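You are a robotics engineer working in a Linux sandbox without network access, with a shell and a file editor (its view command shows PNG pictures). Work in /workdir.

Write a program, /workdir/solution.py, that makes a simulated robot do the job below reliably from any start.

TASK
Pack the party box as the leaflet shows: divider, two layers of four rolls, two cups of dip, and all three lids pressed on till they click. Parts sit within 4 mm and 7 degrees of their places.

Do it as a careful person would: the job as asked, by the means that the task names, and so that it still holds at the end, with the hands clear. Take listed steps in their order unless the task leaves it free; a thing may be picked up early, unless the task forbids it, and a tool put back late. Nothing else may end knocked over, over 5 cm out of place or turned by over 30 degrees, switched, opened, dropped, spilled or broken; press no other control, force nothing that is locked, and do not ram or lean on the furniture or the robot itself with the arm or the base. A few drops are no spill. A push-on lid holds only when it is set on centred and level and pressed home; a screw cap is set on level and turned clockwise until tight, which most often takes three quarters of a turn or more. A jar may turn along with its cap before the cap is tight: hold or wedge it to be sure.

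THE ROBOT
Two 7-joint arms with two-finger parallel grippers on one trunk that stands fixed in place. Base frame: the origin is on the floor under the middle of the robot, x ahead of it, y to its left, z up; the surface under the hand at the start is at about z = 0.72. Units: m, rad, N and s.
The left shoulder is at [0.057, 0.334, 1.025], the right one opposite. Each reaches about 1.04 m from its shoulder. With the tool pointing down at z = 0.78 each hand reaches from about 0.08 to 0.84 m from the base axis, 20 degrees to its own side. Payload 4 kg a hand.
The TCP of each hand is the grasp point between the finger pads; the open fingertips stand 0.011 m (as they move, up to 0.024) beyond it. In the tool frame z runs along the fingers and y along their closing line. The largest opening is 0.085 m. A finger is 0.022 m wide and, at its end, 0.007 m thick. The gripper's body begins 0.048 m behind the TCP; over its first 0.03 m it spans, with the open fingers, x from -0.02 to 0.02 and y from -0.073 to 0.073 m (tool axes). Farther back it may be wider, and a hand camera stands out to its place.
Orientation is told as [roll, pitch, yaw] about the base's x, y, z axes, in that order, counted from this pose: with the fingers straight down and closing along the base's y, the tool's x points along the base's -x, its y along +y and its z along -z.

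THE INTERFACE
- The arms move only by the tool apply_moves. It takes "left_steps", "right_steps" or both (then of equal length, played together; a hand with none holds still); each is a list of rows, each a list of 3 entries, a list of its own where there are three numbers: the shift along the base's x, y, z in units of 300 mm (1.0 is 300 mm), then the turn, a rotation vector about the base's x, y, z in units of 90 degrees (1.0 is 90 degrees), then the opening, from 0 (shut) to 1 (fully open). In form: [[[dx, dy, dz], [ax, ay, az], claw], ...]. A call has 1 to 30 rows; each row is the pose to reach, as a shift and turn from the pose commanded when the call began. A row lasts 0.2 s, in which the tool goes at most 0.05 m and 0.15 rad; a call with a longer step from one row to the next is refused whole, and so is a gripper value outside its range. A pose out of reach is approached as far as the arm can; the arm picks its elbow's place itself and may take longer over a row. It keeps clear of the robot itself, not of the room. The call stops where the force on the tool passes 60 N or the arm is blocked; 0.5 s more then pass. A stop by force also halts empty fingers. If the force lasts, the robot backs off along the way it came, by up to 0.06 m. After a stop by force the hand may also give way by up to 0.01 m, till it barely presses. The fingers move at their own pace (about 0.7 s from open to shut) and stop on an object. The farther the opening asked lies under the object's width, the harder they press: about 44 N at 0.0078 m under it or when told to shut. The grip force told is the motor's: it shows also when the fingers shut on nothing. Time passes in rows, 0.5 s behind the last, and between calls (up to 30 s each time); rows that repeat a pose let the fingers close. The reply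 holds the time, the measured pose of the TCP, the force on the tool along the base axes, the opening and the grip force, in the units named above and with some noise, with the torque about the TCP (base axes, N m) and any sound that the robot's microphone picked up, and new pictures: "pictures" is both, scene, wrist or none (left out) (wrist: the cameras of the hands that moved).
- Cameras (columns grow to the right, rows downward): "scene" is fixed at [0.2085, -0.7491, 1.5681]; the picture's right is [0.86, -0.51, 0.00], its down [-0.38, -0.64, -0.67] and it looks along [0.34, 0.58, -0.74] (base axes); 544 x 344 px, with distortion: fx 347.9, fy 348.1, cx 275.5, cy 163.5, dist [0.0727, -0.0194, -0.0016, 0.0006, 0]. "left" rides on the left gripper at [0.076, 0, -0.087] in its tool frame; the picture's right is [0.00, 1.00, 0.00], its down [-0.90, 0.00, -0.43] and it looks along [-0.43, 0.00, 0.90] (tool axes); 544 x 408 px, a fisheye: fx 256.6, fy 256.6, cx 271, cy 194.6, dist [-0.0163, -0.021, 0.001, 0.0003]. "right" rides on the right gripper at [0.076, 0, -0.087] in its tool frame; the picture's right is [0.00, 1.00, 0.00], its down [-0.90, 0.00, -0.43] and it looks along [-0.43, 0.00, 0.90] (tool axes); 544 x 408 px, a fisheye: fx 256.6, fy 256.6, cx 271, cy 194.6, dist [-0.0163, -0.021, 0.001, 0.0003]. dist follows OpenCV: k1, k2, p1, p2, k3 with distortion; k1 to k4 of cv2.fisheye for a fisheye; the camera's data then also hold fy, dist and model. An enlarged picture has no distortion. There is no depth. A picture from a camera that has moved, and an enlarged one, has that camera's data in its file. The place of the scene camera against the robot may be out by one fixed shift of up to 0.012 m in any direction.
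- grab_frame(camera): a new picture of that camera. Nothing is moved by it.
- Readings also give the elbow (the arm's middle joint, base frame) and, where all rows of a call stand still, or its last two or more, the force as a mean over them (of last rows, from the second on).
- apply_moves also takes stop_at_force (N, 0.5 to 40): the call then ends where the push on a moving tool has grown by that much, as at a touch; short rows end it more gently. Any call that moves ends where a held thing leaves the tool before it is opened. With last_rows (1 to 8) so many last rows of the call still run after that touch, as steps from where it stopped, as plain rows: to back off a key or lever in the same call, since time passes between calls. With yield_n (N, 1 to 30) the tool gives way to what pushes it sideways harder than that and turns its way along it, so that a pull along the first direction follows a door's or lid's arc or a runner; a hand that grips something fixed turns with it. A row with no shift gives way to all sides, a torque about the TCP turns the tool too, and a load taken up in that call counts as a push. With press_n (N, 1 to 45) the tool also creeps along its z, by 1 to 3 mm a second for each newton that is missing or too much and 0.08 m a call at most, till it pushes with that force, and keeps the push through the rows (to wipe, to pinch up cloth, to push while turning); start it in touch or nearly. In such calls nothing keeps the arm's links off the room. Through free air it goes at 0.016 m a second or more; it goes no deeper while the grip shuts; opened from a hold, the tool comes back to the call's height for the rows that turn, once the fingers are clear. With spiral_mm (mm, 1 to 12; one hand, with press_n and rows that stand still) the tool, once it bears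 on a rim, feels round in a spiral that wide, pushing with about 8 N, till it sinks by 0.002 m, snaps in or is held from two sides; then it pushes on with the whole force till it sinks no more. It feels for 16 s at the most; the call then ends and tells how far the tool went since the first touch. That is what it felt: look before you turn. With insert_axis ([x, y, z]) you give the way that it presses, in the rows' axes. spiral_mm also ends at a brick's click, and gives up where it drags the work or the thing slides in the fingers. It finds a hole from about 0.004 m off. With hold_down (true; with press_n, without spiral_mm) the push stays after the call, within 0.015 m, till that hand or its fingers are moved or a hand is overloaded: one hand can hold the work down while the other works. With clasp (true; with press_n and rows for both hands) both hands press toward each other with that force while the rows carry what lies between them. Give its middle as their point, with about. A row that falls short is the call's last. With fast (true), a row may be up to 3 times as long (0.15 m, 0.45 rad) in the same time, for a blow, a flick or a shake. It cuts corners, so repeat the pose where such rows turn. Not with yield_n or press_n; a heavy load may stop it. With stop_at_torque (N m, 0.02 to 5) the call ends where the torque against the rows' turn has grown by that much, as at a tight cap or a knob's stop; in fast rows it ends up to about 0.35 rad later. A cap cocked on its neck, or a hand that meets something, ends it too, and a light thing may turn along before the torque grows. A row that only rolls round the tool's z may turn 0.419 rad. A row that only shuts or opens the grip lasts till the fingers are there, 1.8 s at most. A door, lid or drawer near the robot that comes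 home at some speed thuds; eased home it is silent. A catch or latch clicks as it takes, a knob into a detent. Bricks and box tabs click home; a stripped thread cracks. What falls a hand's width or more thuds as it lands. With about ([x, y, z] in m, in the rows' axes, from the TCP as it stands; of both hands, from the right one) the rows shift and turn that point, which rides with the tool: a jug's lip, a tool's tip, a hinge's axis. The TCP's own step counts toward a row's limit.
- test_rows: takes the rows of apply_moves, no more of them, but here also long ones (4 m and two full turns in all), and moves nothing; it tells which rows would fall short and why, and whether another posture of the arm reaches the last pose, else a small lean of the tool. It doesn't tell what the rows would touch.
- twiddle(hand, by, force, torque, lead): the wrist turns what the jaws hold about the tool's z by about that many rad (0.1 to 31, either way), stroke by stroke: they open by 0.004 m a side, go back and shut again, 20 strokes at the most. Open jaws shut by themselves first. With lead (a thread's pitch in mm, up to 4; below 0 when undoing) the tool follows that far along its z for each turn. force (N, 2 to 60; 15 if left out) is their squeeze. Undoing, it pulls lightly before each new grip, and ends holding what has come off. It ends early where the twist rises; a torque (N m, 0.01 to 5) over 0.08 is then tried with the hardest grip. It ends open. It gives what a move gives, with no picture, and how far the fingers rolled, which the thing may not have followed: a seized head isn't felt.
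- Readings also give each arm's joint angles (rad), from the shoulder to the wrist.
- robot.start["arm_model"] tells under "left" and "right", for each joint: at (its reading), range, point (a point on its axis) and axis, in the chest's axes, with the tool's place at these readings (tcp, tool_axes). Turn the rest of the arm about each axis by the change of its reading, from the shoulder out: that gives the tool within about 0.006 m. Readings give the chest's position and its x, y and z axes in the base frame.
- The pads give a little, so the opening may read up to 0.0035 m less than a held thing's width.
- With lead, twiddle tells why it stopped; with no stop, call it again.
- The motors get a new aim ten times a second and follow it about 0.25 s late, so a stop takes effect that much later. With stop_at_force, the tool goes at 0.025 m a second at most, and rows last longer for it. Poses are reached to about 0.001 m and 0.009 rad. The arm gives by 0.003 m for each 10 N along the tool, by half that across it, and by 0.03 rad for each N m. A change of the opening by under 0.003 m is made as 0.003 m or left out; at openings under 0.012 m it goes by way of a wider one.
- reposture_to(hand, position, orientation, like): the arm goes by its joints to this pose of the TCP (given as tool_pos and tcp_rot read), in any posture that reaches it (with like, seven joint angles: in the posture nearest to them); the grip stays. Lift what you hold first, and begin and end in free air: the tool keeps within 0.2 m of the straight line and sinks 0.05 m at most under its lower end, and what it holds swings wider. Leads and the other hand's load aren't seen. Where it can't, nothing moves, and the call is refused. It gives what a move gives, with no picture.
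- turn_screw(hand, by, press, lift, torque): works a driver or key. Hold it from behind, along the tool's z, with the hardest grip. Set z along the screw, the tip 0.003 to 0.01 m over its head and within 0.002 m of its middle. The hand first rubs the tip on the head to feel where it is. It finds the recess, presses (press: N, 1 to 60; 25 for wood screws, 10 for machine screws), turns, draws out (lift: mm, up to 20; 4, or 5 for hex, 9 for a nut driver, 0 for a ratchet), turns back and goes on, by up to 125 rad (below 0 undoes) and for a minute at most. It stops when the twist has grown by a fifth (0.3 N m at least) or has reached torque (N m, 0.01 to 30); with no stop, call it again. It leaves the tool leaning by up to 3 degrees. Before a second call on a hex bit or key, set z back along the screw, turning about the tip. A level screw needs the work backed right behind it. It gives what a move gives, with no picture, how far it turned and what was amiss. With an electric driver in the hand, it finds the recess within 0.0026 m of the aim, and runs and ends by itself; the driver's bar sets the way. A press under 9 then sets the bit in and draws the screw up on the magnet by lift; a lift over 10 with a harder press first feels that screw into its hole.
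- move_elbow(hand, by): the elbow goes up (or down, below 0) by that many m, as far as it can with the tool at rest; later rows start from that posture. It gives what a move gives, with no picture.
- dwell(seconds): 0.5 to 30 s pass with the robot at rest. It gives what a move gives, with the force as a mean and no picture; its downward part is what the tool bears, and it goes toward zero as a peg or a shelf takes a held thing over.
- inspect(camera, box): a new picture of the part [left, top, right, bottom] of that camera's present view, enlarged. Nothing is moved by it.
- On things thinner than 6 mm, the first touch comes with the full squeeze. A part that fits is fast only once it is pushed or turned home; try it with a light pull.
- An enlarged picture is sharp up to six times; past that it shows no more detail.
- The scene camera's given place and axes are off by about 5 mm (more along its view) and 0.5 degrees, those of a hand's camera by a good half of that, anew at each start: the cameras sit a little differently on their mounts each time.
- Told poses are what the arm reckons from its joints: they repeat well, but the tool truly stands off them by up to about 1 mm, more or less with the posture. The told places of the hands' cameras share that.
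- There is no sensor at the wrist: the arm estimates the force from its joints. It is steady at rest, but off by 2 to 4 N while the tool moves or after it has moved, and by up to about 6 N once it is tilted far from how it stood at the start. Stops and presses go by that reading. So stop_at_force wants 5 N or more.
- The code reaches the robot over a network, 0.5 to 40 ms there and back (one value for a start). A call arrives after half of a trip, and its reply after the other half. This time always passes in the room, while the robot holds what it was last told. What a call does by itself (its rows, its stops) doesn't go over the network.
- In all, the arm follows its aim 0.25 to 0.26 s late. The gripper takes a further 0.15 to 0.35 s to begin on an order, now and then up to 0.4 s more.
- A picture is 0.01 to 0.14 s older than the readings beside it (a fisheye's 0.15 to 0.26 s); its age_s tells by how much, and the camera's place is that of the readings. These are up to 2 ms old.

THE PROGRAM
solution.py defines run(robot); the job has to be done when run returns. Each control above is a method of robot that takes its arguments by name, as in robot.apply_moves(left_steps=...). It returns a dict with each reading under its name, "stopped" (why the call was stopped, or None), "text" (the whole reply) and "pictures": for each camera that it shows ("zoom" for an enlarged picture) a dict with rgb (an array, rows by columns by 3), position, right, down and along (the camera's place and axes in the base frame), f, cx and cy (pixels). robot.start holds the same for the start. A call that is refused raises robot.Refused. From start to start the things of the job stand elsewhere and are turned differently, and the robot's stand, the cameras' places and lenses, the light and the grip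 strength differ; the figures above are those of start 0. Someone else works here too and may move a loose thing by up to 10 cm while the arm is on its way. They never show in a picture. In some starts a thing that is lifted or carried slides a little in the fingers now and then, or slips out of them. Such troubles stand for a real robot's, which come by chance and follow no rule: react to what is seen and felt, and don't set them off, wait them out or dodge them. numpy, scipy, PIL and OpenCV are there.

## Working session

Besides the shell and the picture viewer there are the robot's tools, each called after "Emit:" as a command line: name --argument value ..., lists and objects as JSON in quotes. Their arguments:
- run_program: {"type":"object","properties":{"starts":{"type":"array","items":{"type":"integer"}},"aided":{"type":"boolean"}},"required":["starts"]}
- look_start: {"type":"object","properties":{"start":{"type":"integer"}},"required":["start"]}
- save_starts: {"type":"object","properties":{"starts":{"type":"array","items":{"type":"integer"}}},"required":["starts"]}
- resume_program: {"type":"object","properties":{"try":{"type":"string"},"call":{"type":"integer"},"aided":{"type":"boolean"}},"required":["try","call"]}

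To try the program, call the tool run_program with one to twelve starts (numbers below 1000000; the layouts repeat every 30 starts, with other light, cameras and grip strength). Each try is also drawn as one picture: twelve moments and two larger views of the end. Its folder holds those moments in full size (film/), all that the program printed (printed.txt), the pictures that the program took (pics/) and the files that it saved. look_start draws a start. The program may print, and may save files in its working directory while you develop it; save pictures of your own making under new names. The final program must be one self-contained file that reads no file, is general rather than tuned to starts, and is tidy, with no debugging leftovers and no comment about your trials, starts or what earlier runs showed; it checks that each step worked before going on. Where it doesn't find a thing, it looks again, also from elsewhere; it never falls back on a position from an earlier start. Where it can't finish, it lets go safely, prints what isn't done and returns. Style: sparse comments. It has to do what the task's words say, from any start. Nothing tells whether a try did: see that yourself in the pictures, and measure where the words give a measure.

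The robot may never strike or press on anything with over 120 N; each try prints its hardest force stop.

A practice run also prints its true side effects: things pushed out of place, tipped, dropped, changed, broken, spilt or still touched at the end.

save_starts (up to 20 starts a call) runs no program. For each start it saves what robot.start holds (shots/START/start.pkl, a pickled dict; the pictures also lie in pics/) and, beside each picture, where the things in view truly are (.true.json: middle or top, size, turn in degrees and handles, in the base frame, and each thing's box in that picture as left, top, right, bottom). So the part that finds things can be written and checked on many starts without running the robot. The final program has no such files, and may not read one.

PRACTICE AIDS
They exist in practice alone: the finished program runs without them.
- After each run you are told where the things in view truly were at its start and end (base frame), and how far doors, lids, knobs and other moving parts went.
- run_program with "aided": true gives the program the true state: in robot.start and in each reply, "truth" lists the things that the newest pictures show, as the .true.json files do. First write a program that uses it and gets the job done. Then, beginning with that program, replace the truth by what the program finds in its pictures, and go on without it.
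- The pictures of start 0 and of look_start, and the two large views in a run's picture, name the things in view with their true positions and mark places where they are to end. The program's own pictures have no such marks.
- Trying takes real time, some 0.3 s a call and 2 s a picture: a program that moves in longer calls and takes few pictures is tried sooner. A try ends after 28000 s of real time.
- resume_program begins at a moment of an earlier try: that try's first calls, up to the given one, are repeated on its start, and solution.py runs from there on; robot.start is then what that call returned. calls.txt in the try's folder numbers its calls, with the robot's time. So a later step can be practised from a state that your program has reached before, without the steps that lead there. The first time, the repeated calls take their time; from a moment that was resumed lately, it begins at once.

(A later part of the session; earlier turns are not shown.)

```bash
cd /workdir; mkdir -p dev; cat > dev/sheet.py <<'E'
import pickle,cv2,numpy as np,json
for cam in ['scene','right','left']:
  for part in range(3):
    ims=[]
    for s in range(part*12,min(30,part*12+12)):
        d=pickle.load(open(f'shots/{s}/start.pkl','rb'))
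        im=d['pictures'][cam]['rgb'][:,:,::-1].copy()
        cv2.putText(im,str(s),(5,25),0,0.9,(0,255,255),2)
        ims.append(im)
    while len(ims)%3: ims.append(ims[0]*0)
    cv2.imwrite(f'dev/sheet_{cam}{part}.png',np.vstack([np.hstack(ims[i:i+3]) for i in range(0,len(ims),3)]))
for s in range(30):
    T={}
    for cam in ['scene','right','left']:
        for t in json.load(open(f'shots/{s}/pics/000_{cam}.true.json'))['things']:
            T[(t['name'],tuple(t['centre']))]=t
    d=pickle.load(open(f'shots/{s}/start.pkl','rb'))
    print('---',s,d['left_tool_pos'],d['right_tool_pos'],d['chest position'])
    for k in sorted(T):
        t=T[k]
        if 'roll' in t['name']: continue
        print('  ',t['name'],t['centre'],t['size'],t['yaw'])
    print('   rolls',[(k[1][:2],T[k]['yaw']) for k in sorted(T) if 'roll' in k[0]][:8:7], {tuple(T[k]['size']) for k in T if 'roll' in k[0]})
E
python3 dev/sheet.py
```

```text
--- 0 [0.4781, 0.2588, 1.0358] [0.4526, -0.0815, 1.0491] [-0.0, -0.0001, 1.0248]
   cup lid [0.468, 0.05, 0.728] [0.056, 0.056, 0.009] -90.0
   cup lid [0.468, 0.123, 0.728] [0.056, 0.056, 0.009] -90.0
   dip cup [0.468, 0.196, 0.742] [0.051, 0.051, 0.036] -90.0
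   dip cup [0.468, 0.269, 0.742] [0.051, 0.051, 0.036] -90.0
   divider [0.505, -0.537, 0.751] [0.003, 0.118, 0.054] -90.0
   fluted liner [0.668, -0.495, 0.737] [0.127, 0.114, 0.026] -90.0
   fluted liner [0.668, -0.345, 0.737] [0.127, 0.114, 0.026] -90.0
   party box [0.577, -0.145, 0.751] [0.205, 0.125, 0.062] -84.0
   rolls [((0.56, 0.11), 0.0), ((0.667, 0.275), 0.0)] {(0.084, 0.021, 0.02)}
--- 1 [0.4347, 0.1486, 1.067] [0.4576, -0.2934, 1.0345] [0.0001, 0.0, 1.0249]
   cup lid [0.312, -0.094, 0.728] [0.056, 0.056, 0.009] -92.0
   cup lid [0.314, -0.021, 0.728] [0.056, 0.056, 0.009] -92.0
   dip cup [0.317, 0.052, 0.742] [0.051, 0.051, 0.036] -92.0
   dip cup [0.319, 0.125, 0.742] [0.051, 0.051, 0.036] -92.0
   divider [0.357, -0.677, 0.751] [0.003, 0.118, 0.054] -90.0
   fluted liner [0.52, -0.636, 0.737] [0.127, 0.114, 0.026] -90.0
   fluted liner [0.521, -0.486, 0.737] [0.127, 0.114, 0.026] -90.0
   party box [0.435, -0.28, 0.751] [0.205, 0.125, 0.062] -90.0
   rolls [((0.406, -0.037), -2.0), ((0.518, 0.125), -2.0)] {(0.084, 0.021, 0.02)}
--- 2 [0.5047, 0.3731, 0.9856] [0.5325, -0.1103, 0.9798] [-0.0, 0.0001, 1.0249]
   cup lid [0.315, 0.056, 0.728] [0.056, 0.056, 0.009] -91.0
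   cup lid [0.317, 0.129, 0.728] [0.056, 0.056, 0.009] -91.0
   dip cup [0.318, 0.202, 0.742] [0.051, 0.051, 0.036] -91.0
   dip cup [0.32, 0.275, 0.742] [0.051, 0.051, 0.036] -91.0
   divider [0.355, -0.537, 0.751] [0.003, 0.118, 0.054] -90.0
   fluted liner [0.518, -0.495, 0.737] [0.127, 0.114, 0.026] -90.0
   fluted liner [0.518, -0.345, 0.737] [0.127, 0.114, 0.026] -90.0
   party box [0.435, -0.13, 0.751] [0.205, 0.125, 0.062] -90.0
   rolls [((0.408, 0.114), -1.0), ((0.519, 0.276), -1.0)] {(0.084, 0.021, 0.02)}
--- 3 [0.5906, 0.4393, 0.9718] [0.3761, -0.0194, 1.0191] [-0.0, 0.0, 1.0246]
   cup lid [0.261, 0.12, 0.728] [0.056, 0.056, 0.009] -89.0
   cup lid [0.262, 0.047, 0.728] [0.056, 0.056, 0.009] -89.0
   dip cup [0.259, 0.266, 0.742] [0.051, 0.051, 0.036] -89.0
   dip cup [0.26, 0.193, 0.742] [0.051, 0.051, 0.036] -89.0
   divider [0.307, -0.529, 0.751] [0.003, 0.118, 0.054] -88.0
   fluted liner [0.464, -0.332, 0.737] [0.127, 0.114, 0.026] -88.0
   fluted liner [0.469, -0.482, 0.737] [0.127, 0.114, 0.026] -88.0
   party box [0.385, -0.13, 0.751] [0.205, 0.125, 0.062] -90.0
   rolls [((0.351, 0.273), 1.0), ((0.461, 0.109), 1.0)] {(0.084, 0.021, 0.02)}
--- 4 [0.4791, 0.2555, 1.0777] [0.4947, -0.2252, 1.0481] [-0.0001, 0.0, 1.0248]
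   cup lid [0.408, 0.057, 0.728] [0.056, 0.056, 0.009] -88.0
   cup lid [0.41, -0.016, 0.728] [0.056, 0.056, 0.009] -88.0
   dip cup [0.402, 0.203, 0.742] [0.051, 0.051, 0.036] -88.0
   dip cup [0.405, 0.13, 0.742] [0.051, 0.051, 0.036] -88.0
   divider [0.455, -0.587, 0.751] [0.003, 0.118, 0.054] -90.0
   fluted liner [0.618, -0.545, 0.737] [0.127, 0.114, 0.026] -90.0
   fluted liner [0.618, -0.395, 0.737] [0.127, 0.114, 0.026] -90.0
   party box [0.522, -0.181, 0.751] [0.205, 0.125, 0.062] -94.0
   rolls [((0.494, 0.212), 2.0), ((0.607, 0.051), 2.0)] {(0.084, 0.021, 0.02)}
--- 5 [0.4962, 0.222, 0.9744] [0.5483, -0.2389, 0.9788] [0.0001, 0.0002, 1.0245]
   cup lid [0.327, 0.02, 0.728] [0.056, 0.056, 0.009] -88.0
   cup lid [0.329, -0.053, 0.728] [0.056, 0.056, 0.009] -88.0
   dip cup [0.321, 0.166, 0.742] [0.051, 0.051, 0.036] -88.0
   dip cup [0.324, 0.093, 0.742] [0.051, 0.051, 0.036] -88.0
   divider [0.355, -0.637, 0.751] [0.003, 0.118, 0.054] -90.0
   fluted liner [0.518, -0.595, 0.737] [0.127, 0.114, 0.026] -90.0
   fluted liner [0.518, -0.445, 0.737] [0.127, 0.114, 0.026] -90.0
   party box [0.425, -0.233, 0.751] [0.205, 0.125, 0.062] -85.0
   rolls [((0.413, 0.175), 2.0), ((0.526, 0.014), 2.0)] {(0.084, 0.021, 0.02)}
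--- 6 [0.5096, 0.1897, 1.0493] [0.5024, -0.2067, 1.0541] [-0.0002, -0.0, 1.0248]
   cup lid [0.364, 0.02, 0.728] [0.056, 0.056, 0.009] -89.0
   cup lid [0.366, -0.053, 0.728] [0.056, 0.056, 0.009] -89.0
   dip cup [0.361, 0.166, 0.742] [0.051, 0.051, 0.036] -89.0
   dip cup [0.363, 0.093, 0.742] [0.051, 0.051, 0.036] -89.0
   divider [0.41, -0.644, 0.751] [0.003, 0.118, 0.054] -86.0
   fluted liner [0.56, -0.441, 0.737] [0.127, 0.114, 0.026] -86.0
   fluted liner [0.57, -0.591, 0.737] [0.127, 0.114, 0.026] -86.0
   party box [0.483, -0.234, 0.751] [0.205, 0.125, 0.062] -91.0
   rolls [((0.452, 0.174), 1.0), ((0.564, 0.012), 1.0)] {(0.084, 0.021, 0.02)}
--- 7 [0.4715, 0.4136, 1.0145] [0.3756, -0.0153, 0.9928] [0.0, 0.0, 1.0247]
   cup lid [0.425, 0.176, 0.728] [0.056, 0.056, 0.009] -89.0
   cup lid [0.427, 0.103, 0.728] [0.056, 0.056, 0.009] -89.0
   dip cup [0.422, 0.322, 0.742] [0.051, 0.051, 0.036] -89.0
   dip cup [0.424, 0.249, 0.742] [0.051, 0.051, 0.036] -89.0
   divider [0.455, -0.487, 0.751] [0.003, 0.118, 0.054] -90.0
   fluted liner [0.618, -0.445, 0.737] [0.127, 0.114, 0.026] -90.0
   fluted liner [0.618, -0.295, 0.737] [0.127, 0.114, 0.026] -90.0
   party box [0.517, -0.081, 0.751] [0.205, 0.125, 0.062] -86.0
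   rolls [((0.514, 0.33), 1.0), ((0.625, 0.167), 1.0)] {(0.084, 0.021, 0.02)}
--- 8 [0.5001, 0.2128, 1.0178] [0.4337, -0.1524, 1.0627] [-0.0, 0.0, 1.0249]
   cup lid [0.331, -0.049, 0.728] [0.056, 0.056, 0.009] -90.0
   cup lid [0.331, 0.024, 0.728] [0.056, 0.056, 0.009] -90.0
   dip cup [0.329, 0.17, 0.742] [0.051, 0.051, 0.036] -90.0
   dip cup [0.33, 0.097, 0.742] [0.051, 0.051, 0.036] -90.0
   divider [0.355, -0.637, 0.751] [0.003, 0.118, 0.054] -90.0
   fluted liner [0.518, -0.595, 0.737] [0.127, 0.114, 0.026] -90.0
   fluted liner [0.518, -0.445, 0.737] [0.127, 0.114, 0.026] -90.0
   party box [0.436, -0.247, 0.751] [0.205, 0.125, 0.062] -88.0
   rolls [((0.421, 0.177), 0.0), ((0.53, 0.013), 0.0)] {(0.084, 0.021, 0.02)}
--- 9 [0.4945, 0.225, 0.98] [0.4279, -0.1682, 1.059] [-0.0001, -0.0, 1.0249]
   cup lid [0.404, 0.081, 0.728] [0.056, 0.056, 0.009] -90.0
   cup lid [0.405, 0.008, 0.728] [0.056, 0.056, 0.009] -90.0
   dip cup [0.404, 0.154, 0.742] [0.051, 0.051, 0.036] -90.0
   dip cup [0.404, 0.227, 0.742] [0.051, 0.051, 0.036] -90.0
   divider [0.455, -0.587, 0.751] [0.003, 0.118, 0.054] -90.0
   fluted liner [0.618, -0.545, 0.737] [0.127, 0.114, 0.026] -90.0
   fluted liner [0.618, -0.395, 0.737] [0.127, 0.114, 0.026] -90.0
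   party box [0.522, -0.188, 0.751] [0.205, 0.125, 0.062] -87.0
   rolls [((0.496, 0.069), 0.0), ((0.603, 0.234), 0.0)] {(0.084, 0.021, 0.02)}
--- 10 [0.4634, 0.2841, 1.0536] [0.4435, -0.1232, 1.0687] [0.0, -0.0001, 1.0248]
   cup lid [0.318, 0.0, 0.728] [0.056, 0.056, 0.009] -90.0
   cup lid [0.318, 0.073, 0.728] [0.056, 0.056, 0.009] -90.0
   dip cup [0.318, 0.146, 0.742] [0.051, 0.051, 0.036] -90.0
   dip cup [0.318, 0.219, 0.742] [0.051, 0.051, 0.036] -90.0
   divider [0.355, -0.587, 0.751] [0.003, 0.118, 0.054] -90.0
   fluted liner [0.518, -0.545, 0.737] [0.127, 0.114, 0.026] -90.0
   fluted liner [0.518, -0.395, 0.737] [0.127, 0.114, 0.026] -90.0
   party box [0.419, -0.181, 0.751] [0.205, 0.125, 0.062] -93.0
   rolls [((0.41, 0.06), 0.0), ((0.517, 0.225), 0.0)] {(0.084, 0.021, 0.02)}
--- 11 [0.478, 0.2589, 1.0398] [0.5111, -0.1852, 1.0303] [-0.0002, -0.0, 1.0247]
   cup lid [0.329, 0.063, 0.728] [0.056, 0.056, 0.009] -87.0
   cup lid [0.333, -0.01, 0.728] [0.056, 0.056, 0.009] -87.0
   dip cup [0.321, 0.208, 0.742] [0.051, 0.051, 0.036] -87.0
   dip cup [0.325, 0.136, 0.742] [0.051, 0.051, 0.036] -87.0
   divider [0.357, -0.579, 0.751] [0.003, 0.118, 0.054] -91.0
   fluted liner [0.521, -0.539, 0.737] [0.127, 0.114, 0.026] -91.0
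   fluted liner [0.523, -0.389, 0.737] [0.127, 0.114, 0.026] -91.0
   party box [0.421, -0.185, 0.751] [0.205, 0.125, 0.062] -85.0
   rolls [((0.413, 0.22), 3.0), ((0.529, 0.061), 3.0)] {(0.084, 0.021, 0.02)}
--- 12 [0.5005, 0.3268, 1.0546] [0.4481, -0.1037, 1.0507] [-0.0001, -0.0, 1.0248]
   cup lid [0.264, 0.008, 0.728] [0.056, 0.056, 0.009] -90.0
   cup lid [0.264, 0.081, 0.728] [0.056, 0.056, 0.009] -90.0
   dip cup [0.264, 0.154, 0.742] [0.051, 0.051, 0.036] -90.0
   dip cup [0.264, 0.227, 0.742] [0.051, 0.051, 0.036] -90.0
   divider [0.305, -0.587, 0.751] [0.003, 0.118, 0.054] -90.0
   fluted liner [0.468, -0.545, 0.737] [0.127, 0.114, 0.026] -90.0
   fluted liner [0.468, -0.395, 0.737] [0.127, 0.114, 0.026] -90.0
   party box [0.383, -0.193, 0.751] [0.205, 0.125, 0.062] -94.0
   rolls [((0.356, 0.067), 0.0), ((0.463, 0.232), 0.0)] {(0.084, 0.021, 0.02)}
--- 13 [0.4635, 0.2837, 1.034] [0.5303, -0.1194, 0.9723] [0.0001, -0.0001, 1.0248]
   cup lid [0.415, 0.114, 0.728] [0.056, 0.056, 0.009] -87.0
   cup lid [0.419, 0.041, 0.728] [0.056, 0.056, 0.009] -87.0
   dip cup [0.407, 0.26, 0.742] [0.051, 0.051, 0.036] -87.0
   dip cup [0.411, 0.187, 0.742] [0.051, 0.051, 0.036] -87.0
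   divider [0.455, -0.537, 0.751] [0.003, 0.118, 0.054] -90.0
   fluted liner [0.618, -0.495, 0.737] [0.127, 0.114, 0.026] -90.0
   fluted liner [0.618, -0.345, 0.737] [0.127, 0.114, 0.026] -90.0
   party box [0.52, -0.136, 0.751] [0.205, 0.125, 0.062] -92.0
   rolls [((0.498, 0.271), 3.0), ((0.614, 0.112), 3.0)] {(0.084, 0.021, 0.02)}
--- 14 [0.482, 0.2502, 1.0403] [0.5158, -0.1707, 1.0119] [0.0, 0.0001, 1.0249]
   cup lid [0.468, -0.05, 0.728] [0.056, 0.056, 0.009] -90.0
   cup lid [0.468, 0.023, 0.728] [0.056, 0.056, 0.009] -90.0
   dip cup [0.468, 0.096, 0.742] [0.051, 0.051, 0.036] -90.0
   dip cup [0.468, 0.169, 0.742] [0.051, 0.051, 0.036] -90.0
   divider [0.505, -0.637, 0.751] [0.003, 0.118, 0.054] -90.0
   fluted liner [0.668, -0.595, 0.737] [0.127, 0.114, 0.026] -90.0
   fluted liner [0.668, -0.445, 0.737] [0.127, 0.114, 0.026] -90.0
   party box [0.583, -0.242, 0.751] [0.205, 0.125, 0.062] -93.0
   rolls [((0.56, 0.01), 0.0), ((0.667, 0.175), 0.0)] {(0.084, 0.021, 0.02)}
--- 15 [0.426, 0.1723, 1.0744] [0.5125, -0.2705, 0.9743] [0.0, -0.0001, 1.0247]
   cup lid [0.374, 0.02, 0.728] [0.056, 0.056, 0.009] -89.0
   cup lid [0.375, -0.053, 0.728] [0.056, 0.056, 0.009] -89.0
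   dip cup [0.371, 0.166, 0.742] [0.051, 0.051, 0.036] -89.0
   dip cup [0.372, 0.093, 0.742] [0.051, 0.051, 0.036] -89.0
   divider [0.405, -0.637, 0.751] [0.003, 0.118, 0.054] -90.0
   fluted liner [0.568, -0.595, 0.737] [0.127, 0.114, 0.026] -90.0
   fluted liner [0.568, -0.445, 0.737] [0.127, 0.114, 0.026] -90.0
   party box [0.466, -0.249, 0.751] [0.205, 0.125, 0.062] -90.0
   rolls [((0.463, 0.174), 1.0), ((0.573, 0.01), 1.0)] {(0.084, 0.021, 0.02)}
--- 16 [0.479, 0.2566, 1.0025] [0.5185, -0.1632, 1.0046] [0.0, 0.0001, 1.0248]
   cup lid [0.368, 0.0, 0.728] [0.056, 0.056, 0.009] -90.0
   cup lid [0.368, 0.073, 0.728] [0.056, 0.056, 0.009] -90.0
   dip cup [0.368, 0.146, 0.742] [0.051, 0.051, 0.036] -90.0
   dip cup [0.368, 0.219, 0.742] [0.051, 0.051, 0.036] -90.0
   divider [0.405, -0.587, 0.751] [0.003, 0.118, 0.054] -90.0
   fluted liner [0.568, -0.545, 0.737] [0.127, 0.114, 0.026] -90.0
   fluted liner [0.568, -0.395, 0.737] [0.127, 0.114, 0.026] -90.0
   party box [0.476, -0.184, 0.751] [0.205, 0.125, 0.062] -94.0
   rolls [((0.46, 0.06), 0.0), ((0.567, 0.225), 0.0)] {(0.084, 0.021, 0.02)}
--- 17 [0.4761, 0.3226, 1.0779] [0.5338, -0.1028, 1.0232] [-0.0, -0.0001, 1.0247]
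   cup lid [0.368, 0.05, 0.728] [0.056, 0.056, 0.009] -90.0
   cup lid [0.368, 0.123, 0.728] [0.056, 0.056, 0.009] -90.0
   dip cup [0.368, 0.196, 0.742] [0.051, 0.051, 0.036] -90.0
   dip cup [0.368, 0.269, 0.742] [0.051, 0.051, 0.036] -90.0
   divider [0.407, -0.536, 0.751] [0.003, 0.118, 0.054] -90.0
   fluted liner [0.57, -0.494, 0.737] [0.127, 0.114, 0.026] -90.0
   fluted liner [0.57, -0.344, 0.737] [0.127, 0.114, 0.026] -90.0
   party box [0.47, -0.144, 0.751] [0.205, 0.125, 0.062] -87.0
   rolls [((0.46, 0.11), 0.0), ((0.567, 0.275), 0.0)] {(0.084, 0.021, 0.02)}
--- 18 [0.5236, 0.2962, 0.9926] [0.4413, -0.1288, 1.0684] [0.0002, 0.0001, 1.0248]
   cup lid [0.368, 0.0, 0.728] [0.056, 0.056, 0.009] -90.0
   cup lid [0.368, 0.073, 0.728] [0.056, 0.056, 0.009] -90.0
   dip cup [0.368, 0.146, 0.742] [0.051, 0.051, 0.036] -90.0
   dip cup [0.368, 0.219, 0.742] [0.051, 0.051, 0.036] -90.0
   divider [0.395, -0.576, 0.751] [0.003, 0.118, 0.054] -93.0
   fluted liner [0.56, -0.542, 0.737] [0.127, 0.114, 0.026] -93.0
   fluted liner [0.568, -0.392, 0.737] [0.127, 0.114, 0.026] -93.0
   party box [0.485, -0.18, 0.751] [0.205, 0.125, 0.062] -90.0
   rolls [((0.46, 0.06), 0.0), ((0.567, 0.225), 0.0)] {(0.084, 0.021, 0.02)}
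--- 19 [0.4678, 0.277, 1.0561] [0.5324, -0.1106, 1.0044] [-0.0, -0.0001, 1.0247]
   cup lid [0.271, 0.005, 0.728] [0.056, 0.056, 0.009] -91.0
   cup lid [0.273, 0.078, 0.728] [0.056, 0.056, 0.009] -91.0
   dip cup [0.274, 0.151, 0.742] [0.051, 0.051, 0.036] -91.0
   dip cup [0.275, 0.224, 0.742] [0.051, 0.051, 0.036] -91.0
   divider [0.305, -0.587, 0.751] [0.003, 0.118, 0.054] -90.0
   fluted liner [0.468, -0.545, 0.737] [0.127, 0.114, 0.026] -90.0
   fluted liner [0.468, -0.395, 0.737] [0.127, 0.114, 0.026] -90.0
   party box [0.385, -0.18, 0.751] [0.205, 0.125, 0.062] -90.0
   rolls [((0.364, 0.063), -1.0), ((0.474, 0.227), -1.0)] {(0.084, 0.021, 0.02)}
--- 20 [0.5007, 0.2113, 0.9993] [0.4881, -0.2381, 1.0676] [-0.0, 0.0001, 1.025]
   cup lid [0.418, -0.05, 0.728] [0.056, 0.056, 0.009] -90.0
   cup lid [0.418, 0.023, 0.728] [0.056, 0.056, 0.009] -90.0
   dip cup [0.418, 0.096, 0.742] [0.051, 0.051, 0.036] -90.0
   dip cup [0.418, 0.169, 0.742] [0.051, 0.051, 0.036] -90.0
   divider [0.444, -0.623, 0.751] [0.003, 0.118, 0.054] -94.0
   fluted liner [0.61, -0.591, 0.737] [0.127, 0.114, 0.026] -94.0
   fluted liner [0.619, -0.442, 0.737] [0.127, 0.114, 0.026] -94.0
   party box [0.535, -0.23, 0.751] [0.205, 0.125, 0.062] -90.0
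   rolls [((0.51, 0.01), 0.0), ((0.617, 0.175), 0.0)] {(0.084, 0.021, 0.02)}
--- 21 [0.5132, 0.2708, 0.9782] [0.4357, -0.1463, 1.0693] [-0.0, -0.0, 1.0248]
   cup lid [0.36, 0.008, 0.728] [0.056, 0.056, 0.009] -90.0
   cup lid [0.36, 0.081, 0.728] [0.056, 0.056, 0.009] -90.0
   dip cup [0.361, 0.154, 0.742] [0.051, 0.051, 0.036] -90.0
   dip cup [0.361, 0.227, 0.742] [0.051, 0.051, 0.036] -90.0
   divider [0.405, -0.587, 0.751] [0.003, 0.118, 0.054] -90.0
   fluted liner [0.568, -0.545, 0.737] [0.127, 0.114, 0.026] -90.0
   fluted liner [0.568, -0.395, 0.737] [0.127, 0.114, 0.026] -90.0
   party box [0.457, -0.192, 0.751] [0.205, 0.125, 0.062] -90.0
   rolls [((0.452, 0.067), 0.0), ((0.56, 0.231), 0.0)] {(0.084, 0.021, 0.02)}
--- 22 [0.438, 0.1403, 1.0508] [0.4267, -0.1721, 1.0607] [-0.0, 0.0, 1.0249]
   cup lid [0.462, 0.018, 0.728] [0.056, 0.056, 0.009] -89.0
   cup lid [0.463, -0.055, 0.728] [0.056, 0.056, 0.009] -89.0
   dip cup [0.458, 0.164, 0.742] [0.051, 0.051, 0.036] -89.0
   dip cup [0.46, 0.091, 0.742] [0.051, 0.051, 0.036] -89.0
   divider [0.505, -0.637, 0.751] [0.003, 0.118, 0.054] -90.0
   fluted liner [0.668, -0.595, 0.737] [0.127, 0.114, 0.026] -90.0
   fluted liner [0.668, -0.445, 0.737] [0.127, 0.114, 0.026] -90.0
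   party box [0.559, -0.242, 0.751] [0.205, 0.125, 0.062] -97.0
   rolls [((0.55, 0.172), 1.0), ((0.661, 0.01), 1.0)] {(0.084, 0.021, 0.02)}
--- 23 [0.5147, 0.1733, 0.9799] [0.5111, -0.1843, 0.9918] [0.0001, 0.0001, 1.0247]
   cup lid [0.418, -0.05, 0.728] [0.056, 0.056, 0.009] -90.0
   cup lid [0.418, 0.023, 0.728] [0.056, 0.056, 0.009] -90.0
   dip cup [0.418, 0.096, 0.742] [0.051, 0.051, 0.036] -90.0
   dip cup [0.418, 0.169, 0.742] [0.051, 0.051, 0.036] -90.0
   divider [0.455, -0.637, 0.751] [0.003, 0.118, 0.054] -90.0
   fluted liner [0.618, -0.595, 0.737] [0.127, 0.114, 0.026] -90.0
   fluted liner [0.618, -0.445, 0.737] [0.127, 0.114, 0.026] -90.0
   party box [0.517, -0.244, 0.751] [0.205, 0.125, 0.062] -88.0
   rolls [((0.51, 0.01), 0.0), ((0.617, 0.175), 0.0)] {(0.084, 0.021, 0.02)}
--- 24 [0.4507, 0.3039, 1.0406] [0.3743, -0.04, 1.0383] [-0.0001, -0.0, 1.0247]
   cup lid [0.318, 0.05, 0.728] [0.056, 0.056, 0.009] -90.0
   cup lid [0.318, 0.123, 0.728] [0.056, 0.056, 0.009] -90.0
   dip cup [0.318, 0.196, 0.742] [0.051, 0.051, 0.036] -90.0
   dip cup [0.318, 0.269, 0.742] [0.051, 0.051, 0.036] -90.0
   divider [0.355, -0.537, 0.751] [0.003, 0.118, 0.054] -90.0
   fluted liner [0.518, -0.495, 0.737] [0.127, 0.114, 0.026] -90.0
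   fluted liner [0.518, -0.345, 0.737] [0.127, 0.114, 0.026] -90.0
   party box [0.43, -0.15, 0.751] [0.205, 0.125, 0.062] -90.0
   rolls [((0.41, 0.11), 0.0), ((0.517, 0.275), 0.0)] {(0.084, 0.021, 0.02)}
--- 25 [0.4531, 0.2996, 1.0591] [0.3743, -0.0401, 1.0274] [-0.0001, 0.0001, 1.025]
   cup lid [0.418, 0.1, 0.728] [0.056, 0.056, 0.009] -90.0
   cup lid [0.418, 0.173, 0.728] [0.056, 0.056, 0.009] -90.0
   dip cup [0.418, 0.246, 0.742] [0.051, 0.051, 0.036] -90.0
   dip cup [0.418, 0.319, 0.742] [0.051, 0.051, 0.036] -90.0
   divider [0.455, -0.487, 0.751] [0.003, 0.118, 0.054] -90.0
   fluted liner [0.618, -0.445, 0.737] [0.127, 0.114, 0.026] -90.0
   fluted liner [0.618, -0.295, 0.737] [0.127, 0.114, 0.026] -90.0
   party box [0.518, -0.088, 0.751] [0.205, 0.125, 0.062] -81.0
   rolls [((0.51, 0.16), 0.0), ((0.617, 0.325), 0.0)] {(0.084, 0.021, 0.02)}
--- 26 [0.5088, 0.1908, 1.0017] [0.5666, -0.2687, 0.9759] [0.0001, 0.0, 1.0247]
   cup lid [0.418, -0.1, 0.728] [0.056, 0.056, 0.009] -90.0
   cup lid [0.418, -0.027, 0.728] [0.056, 0.056, 0.009] -90.0
   dip cup [0.418, 0.046, 0.742] [0.051, 0.051, 0.036] -90.0
   dip cup [0.418, 0.119, 0.742] [0.051, 0.051, 0.036] -90.0
   divider [0.455, -0.687, 0.751] [0.003, 0.118, 0.054] -90.0
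   fluted liner [0.618, -0.645, 0.737] [0.127, 0.114, 0.026] -90.0
   fluted liner [0.618, -0.495, 0.737] [0.127, 0.114, 0.026] -90.0
   party box [0.535, -0.28, 0.751] [0.205, 0.125, 0.062] -90.0
   rolls [((0.51, -0.04), 0.0), ((0.617, 0.125), 0.0)] {(0.084, 0.021, 0.02)}
--- 27 [0.5402, 0.541, 0.9967] [0.376, -0.0038, 1.0702] [-0.0002, -0.0, 1.0247]
   cup lid [0.309, 0.162, 0.728] [0.056, 0.056, 0.009] -88.0
   cup lid [0.311, 0.089, 0.728] [0.056, 0.056, 0.009] -88.0
   dip cup [0.304, 0.308, 0.742] [0.051, 0.051, 0.036] -88.0
   dip cup [0.306, 0.235, 0.742] [0.051, 0.051, 0.036] -88.0
   divider [0.355, -0.487, 0.751] [0.003, 0.118, 0.054] -90.0
   fluted liner [0.518, -0.445, 0.737] [0.127, 0.114, 0.026] -90.0
   fluted liner [0.518, -0.295, 0.737] [0.127, 0.114, 0.026] -90.0
   party box [0.43, -0.089, 0.751] [0.205, 0.125, 0.062] -90.0
   rolls [((0.396, 0.317), 2.0), ((0.508, 0.155), 2.0)] {(0.084, 0.021, 0.02)}
--- 28 [0.5309, 0.334, 1.0209] [0.4366, -0.1444, 1.047] [-0.0, 0.0, 1.0248]
   cup lid [0.417, 0.081, 0.728] [0.056, 0.056, 0.009] -89.0
   cup lid [0.418, 0.008, 0.728] [0.056, 0.056, 0.009] -89.0
   dip cup [0.415, 0.227, 0.742] [0.051, 0.051, 0.036] -89.0
   dip cup [0.416, 0.154, 0.742] [0.051, 0.051, 0.036] -89.0
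   divider [0.461, -0.575, 0.751] [0.003, 0.118, 0.054] -88.0
   fluted liner [0.617, -0.376, 0.737] [0.127, 0.114, 0.026] -88.0
   fluted liner [0.622, -0.526, 0.737] [0.127, 0.114, 0.026] -88.0
   party box [0.535, -0.18, 0.751] [0.205, 0.125, 0.062] -90.0
   rolls [((0.507, 0.234), 1.0), ((0.616, 0.07), 1.0)] {(0.084, 0.021, 0.02)}
--- 29 [0.4451, 0.1153, 1.078] [0.4812, -0.2523, 1.0623] [-0.0002, 0.0, 1.0248]
   cup lid [0.268, -0.1, 0.728] [0.056, 0.056, 0.009] -90.0
   cup lid [0.268, -0.027, 0.728] [0.056, 0.056, 0.009] -90.0
   dip cup [0.268, 0.046, 0.742] [0.051, 0.051, 0.036] -90.0
   dip cup [0.268, 0.119, 0.742] [0.051, 0.051, 0.036] -90.0
   divider [0.305, -0.687, 0.751] [0.003, 0.118, 0.054] -90.0
   fluted liner [0.468, -0.645, 0.737] [0.127, 0.114, 0.026] -90.0
   fluted liner [0.468, -0.495, 0.737] [0.127, 0.114, 0.026] -90.0
   party box [0.384, -0.278, 0.751] [0.205, 0.125, 0.062] -93.0
   rolls [((0.36, -0.04), 0.0), ((0.467, 0.125), 0.0)] {(0.084, 0.021, 0.02)}
```

View /workdir/dev/sheet_scene0.png

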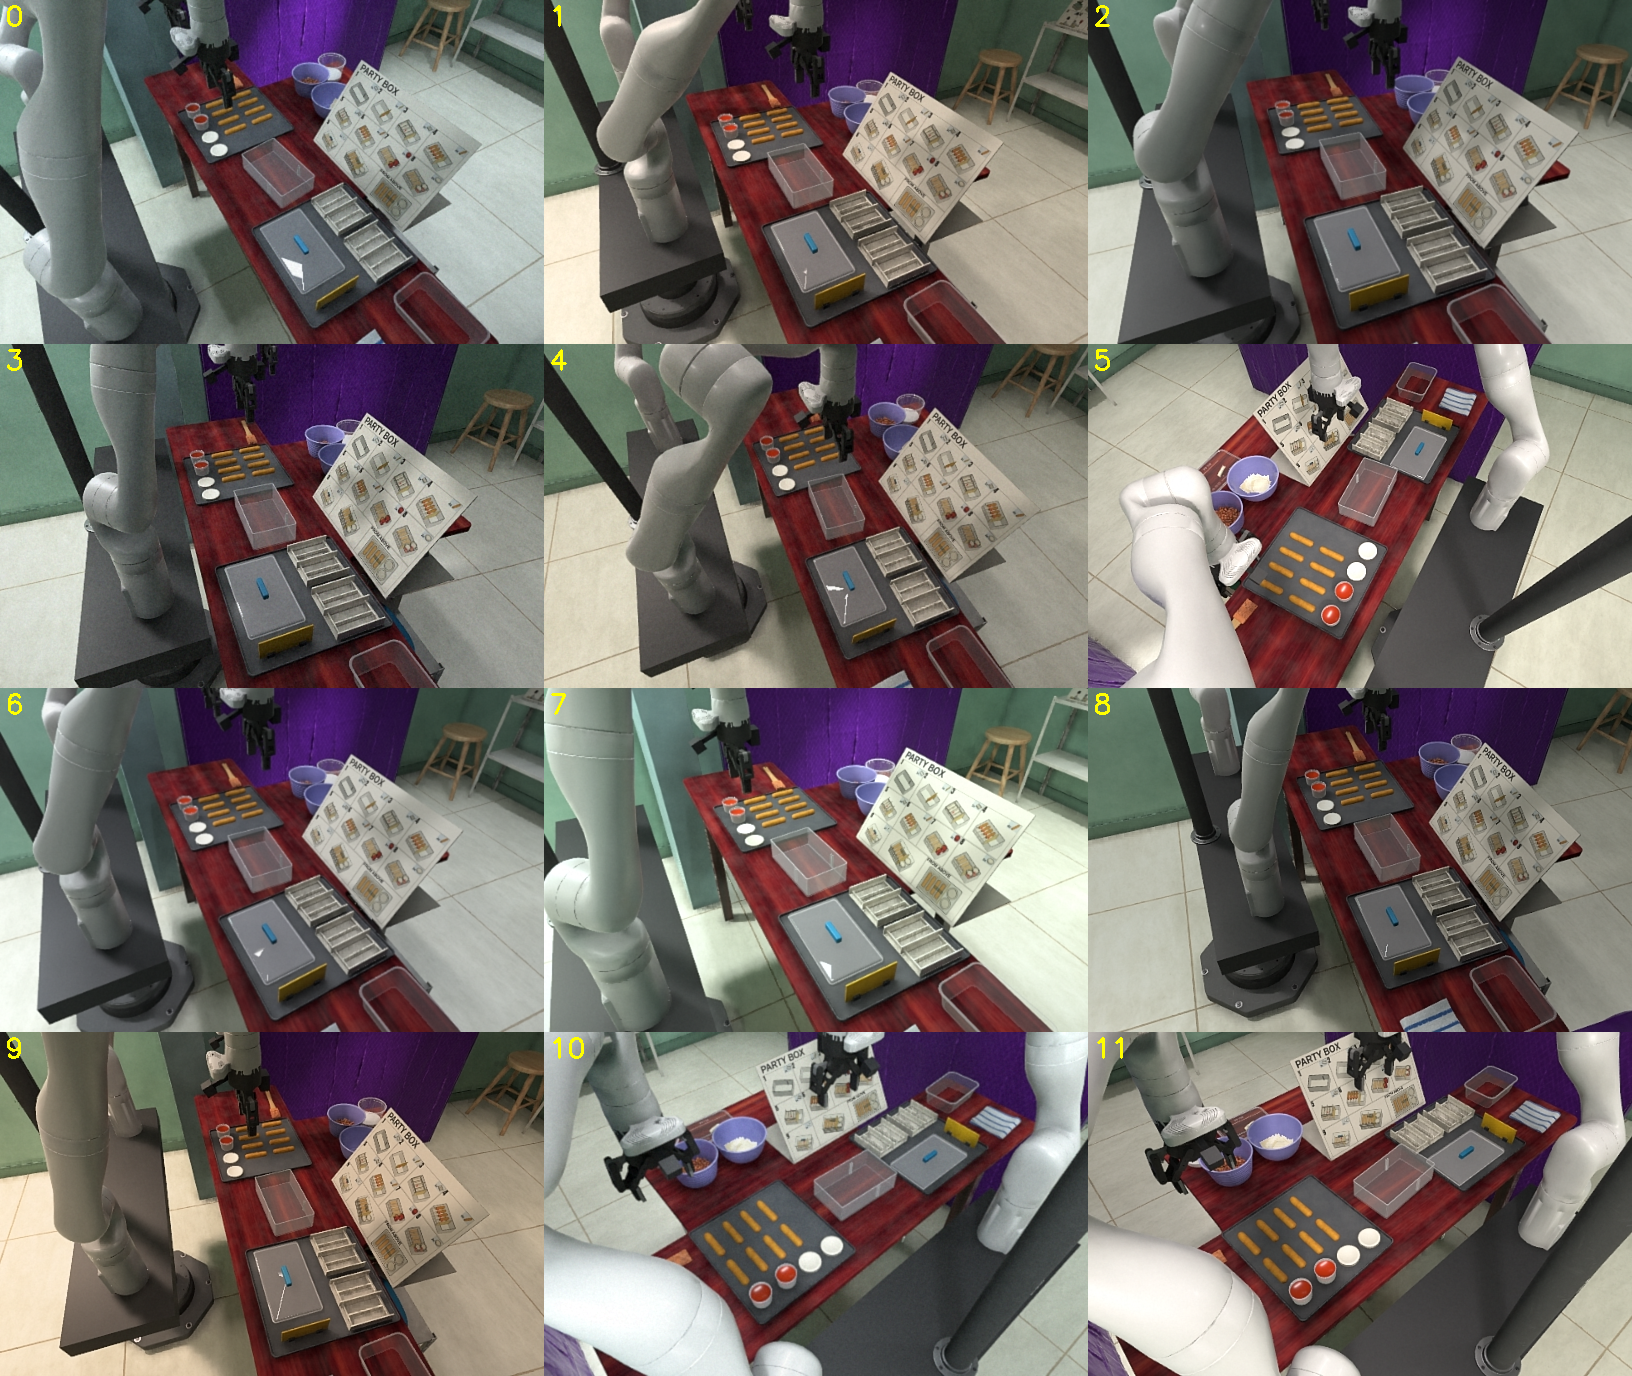

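View /workdir/dev/sheet_right0.png

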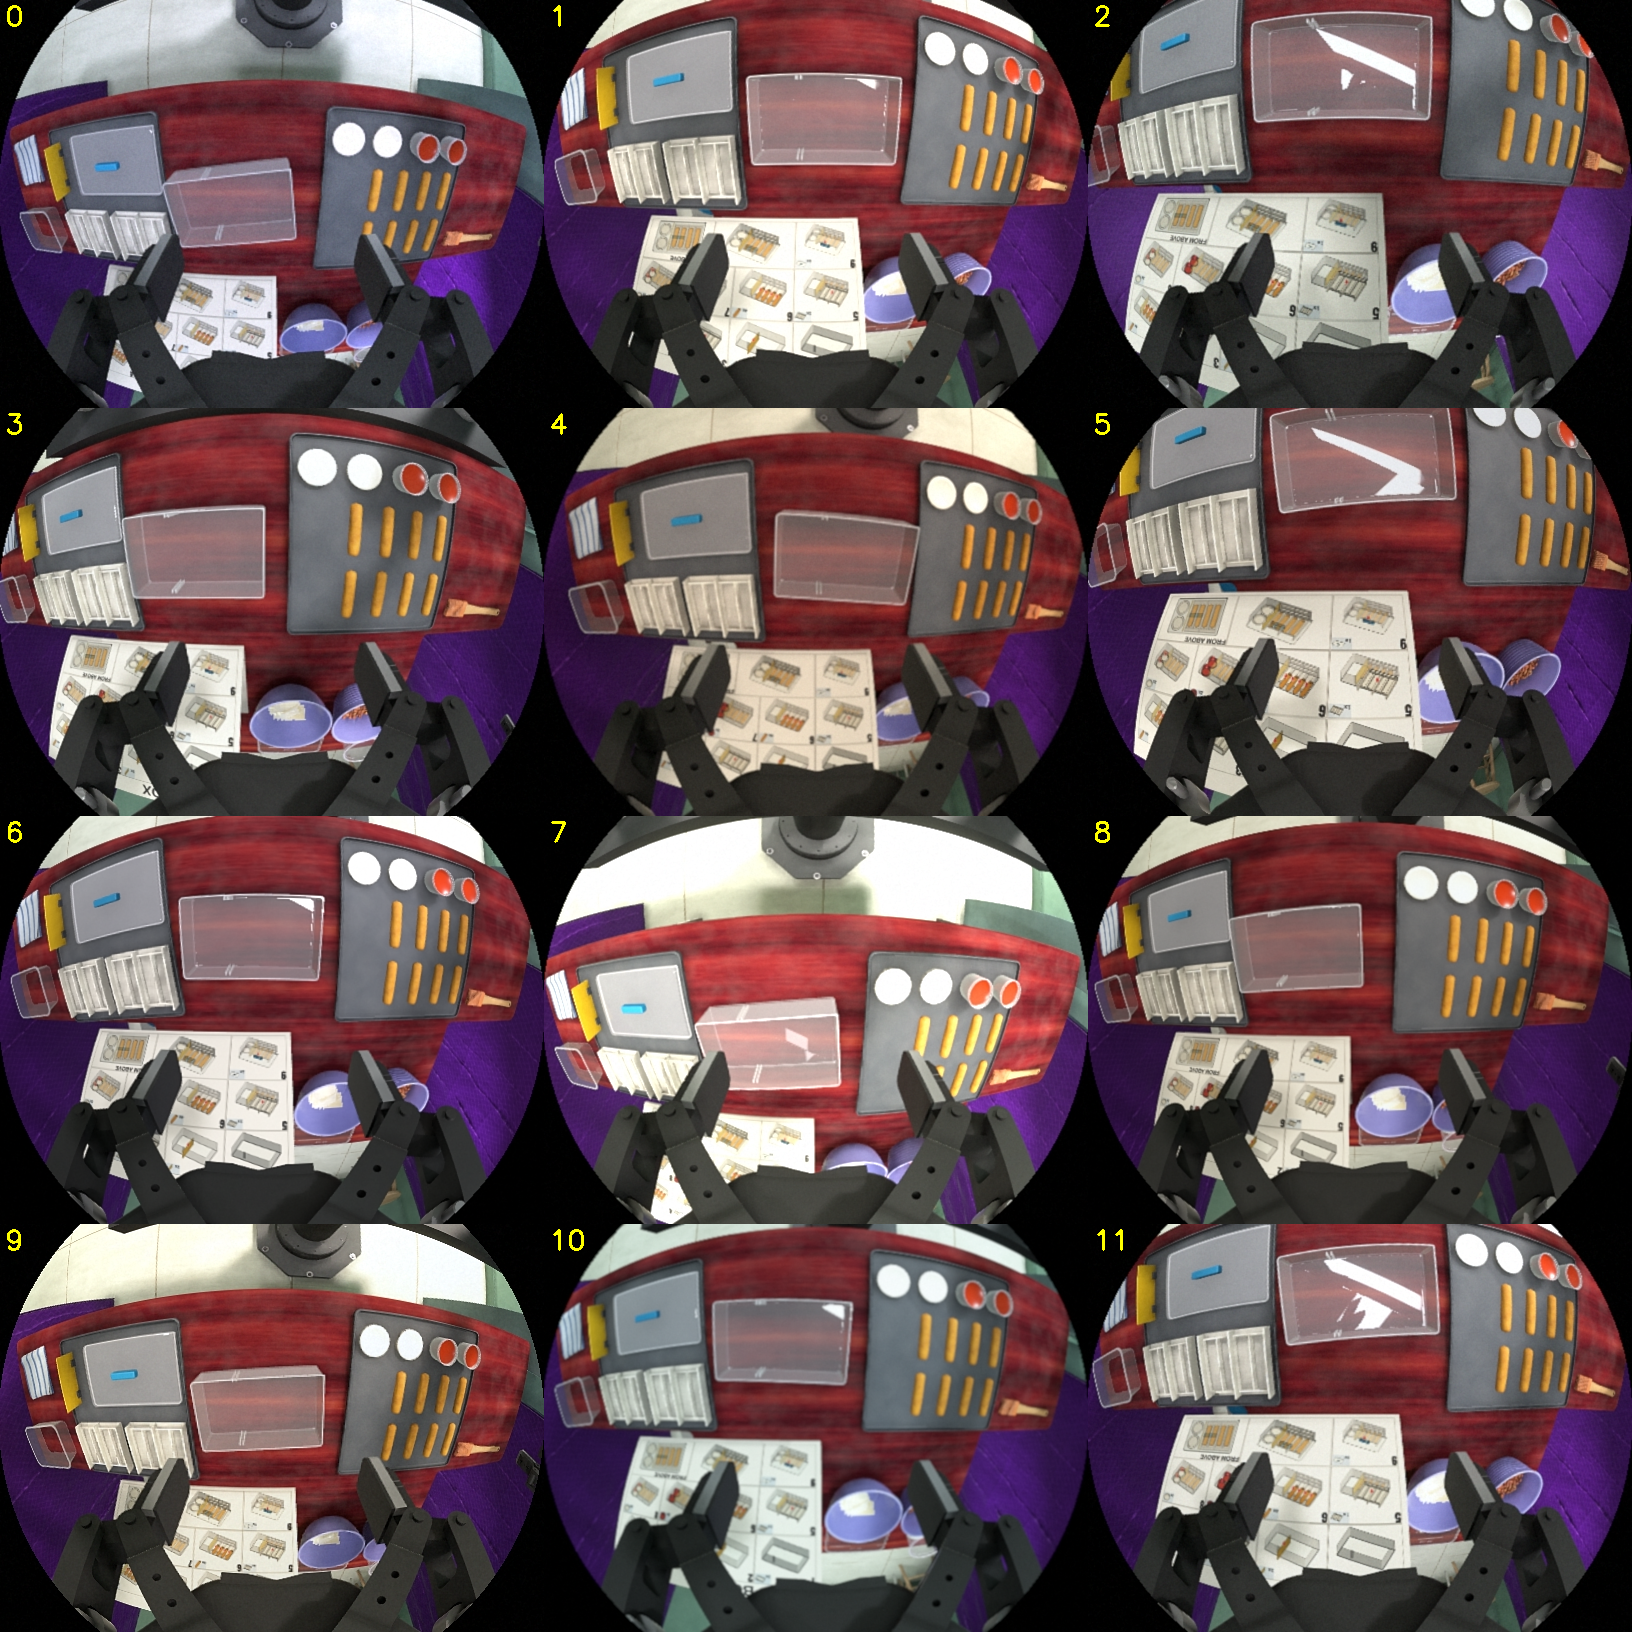

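```bash
cd /workdir; cat > dev/lib0.py <<'E'
import numpy as np, cv2, pickle
from scipy.spatial.transform import Rotation as Rot

def rot(yaw=0,pitch=0,roll=0):
    return Rot.from_euler('xyz',[roll,pitch,yaw],degrees=True)

class Bot:
    def __init__(s,robot):
        s.r=robot; s.last=robot.start
        s.p={h:np.array(robot.start[h+'_tool_pos']) for h in('left','right')}
        s.R={h:Rot.from_euler('xyz',robot.start[h+'_tcp_rot']) for h in('left','right')}
        s.g={h:min(1,robot.start[h+'_gripper_width']/0.085) for h in('left','right')}
        s.n=0
    def sync(s,h):
        s.p[h]=np.array(s.last[h+'_tool_pos']); s.R[h]=Rot.from_euler('xyz',s.last[h+'_tcp_rot'])
    def go(s,h,p=None,R=None,g=None,step=0.04,hold=0,**kw):
        p=s.p[h] if p is None else np.array(p,float); R=s.R[h] if R is None else R
        if g is not None: s.g[h]=g
        while True:
            d=p-s.p[h]; rv=(R*s.R[h].inv()).as_rotvec()
            n=int(max(1,np.ceil(np.linalg.norm(d)/step),np.ceil(np.linalg.norm(rv)/0.14)))
            m=min(n,30-hold)
            rows=[[list(d*(i+1)/n/0.3),list(rv*(i+1)/n/(np.pi/2)),s.g[h]] for i in range(m)]
            if m==n: rows+=[rows[-1]]*hold
            s.last=s.r.apply_moves(**{h+'_steps':rows},**kw)
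            if s.last['stopped']:
                print('STOPPED',s.last['stopped']); s.sync(h); return s.last
            s.p[h]=s.p[h]+d*m/n; s.R[h]=Rot.from_rotvec(rv*m/n)*s.R[h]
            if m==n: break
        e=np.array(s.last[h+'_tool_pos'])-p
        if np.linalg.norm(e)>0.003: print('off',h,p,e)
        return s.last
    def save(s,name,pic,rep=None):
        cv2.imwrite(name+'.png',pic['rgb'][:,:,::-1]); pickle.dump((pic,{k:v for k,v in (rep or {}).items() if k!='pictures'}),open(name+'.pkl','wb'))
    def snap(s,cam,name):
        o=s.r.grab_frame(camera=cam); s.save(name,o['pictures'][cam],o); return o['pictures'][cam]
    def zoom(s,cam,box,name):
        o=s.r.inspect(camera=cam,box=[int(b) for b in box]); s.save(name,o['pictures']['zoom'],o); return o['pictures']['zoom']

def project(c,P):
    P=np.atleast_2d(P)-c['position']
    x,y,z=P@c['right'],P@c['down'],P@c['along']
    fy=c.get('fy',c['f']); m=c.get('model')
    if m=='fisheye':
        r=np.hypot(x,y); t=np.arctan2(r,z); k=c['dist']
        td=t*(1+k[0]*t**2+k[1]*t**4+k[2]*t**6+k[3]*t**8); s=td/np.maximum(r,1e-9)
        u,v=x*s,y*s
    else:
        u,v=x/z,y/z
        if m=='radial':
            k1,k2,p1,p2,k3=c['dist']; r2=u*u+v*v; q=1+k1*r2+k2*r2**2+k3*r2**3
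            u,v=u*q+2*p1*u*v+p2*(r2+2*u*u),v*q+p1*(r2+2*v*v)+2*p2*u*v
    return np.stack([c['f']*u+c['cx'],fy*v+c['cy']],-1)
E
cat dev/lib0.py > solution.py; cat >> solution.py <<'E'

def zoomat(b,cam,pic,P,half,name):
    u,v=project(pic,P)[0]
    return b.zoom(cam,[max(0,u-half*4/3),max(0,v-half),min(543,u+half*4/3),min(407,v+half)],name)
def run(robot):
    b=Bot(robot)
    print([k for k in robot.start], robot.start.get('truth'))
    z=b.zoom('scene',[300,50,490,240],'leaf_scene'); print({k:(v if k!='rgb' else v.shape) for k,v in z.items()})
    print(b.last['text'])
    b.go('left',[0.45,0.35,1.05])
    # camera ahead of the hand: yaw 0, pitched
    b.go('right',[0.62,-0.22,1.08],rot(0,-55))
    print(b.last['text'])
    p=b.snap('right','leaf_r')
    z=b.zoom('right',[100,0,444,260],'leaf_r1'); print({k:(v if k!='rgb' else v.shape) for k,v in z.items()})
    b.go('right',[0.62,-0.22,1.12],rot(0,-70))
    p=b.snap('right','leaf_r2')
    z=b.zoom('right',[100,0,444,260],'leaf_r3')
    b.go('right',[0.55,-0.145,0.95],rot(0,0))
    b.go('right',[0.58,-0.145,0.87],rot(0,0))
    p=b.snap('right','box')
    zoomat(b,'right',p,[0.577,-0.145,0.75],110,'boxz')
    zoomat(b,'right',p,[0.525,-0.185,0.76],30,'boxz1')
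    zoomat(b,'right',p,[0.64,-0.175,0.76],30,'boxz2')
    b.go('right',[0.66,-0.345,0.85],rot(0,0))
    p=b.snap('right','liner')
    zoomat(b,'right',p,[0.668,-0.345,0.74],90,'linerz')
    b.go('right',[0.53,-0.42,0.85],rot(0,0))
    p=b.snap('right','lid')
    zoomat(b,'right',p,[0.505,-0.537,0.75],80,'divz')
    zoomat(b,'right',p,[0.505,-0.41,0.74],100,'lidz')
    b.go('left',[0.50,0.16,0.85])
    p=b.snap('left','cups')
    zoomat(b,'left',p,[0.468,0.16,0.74],70,'cupsz')
    zoomat(b,'left',p,[0.56,0.165,0.74],60,'rollz')
E
```

```text
(no output)
```

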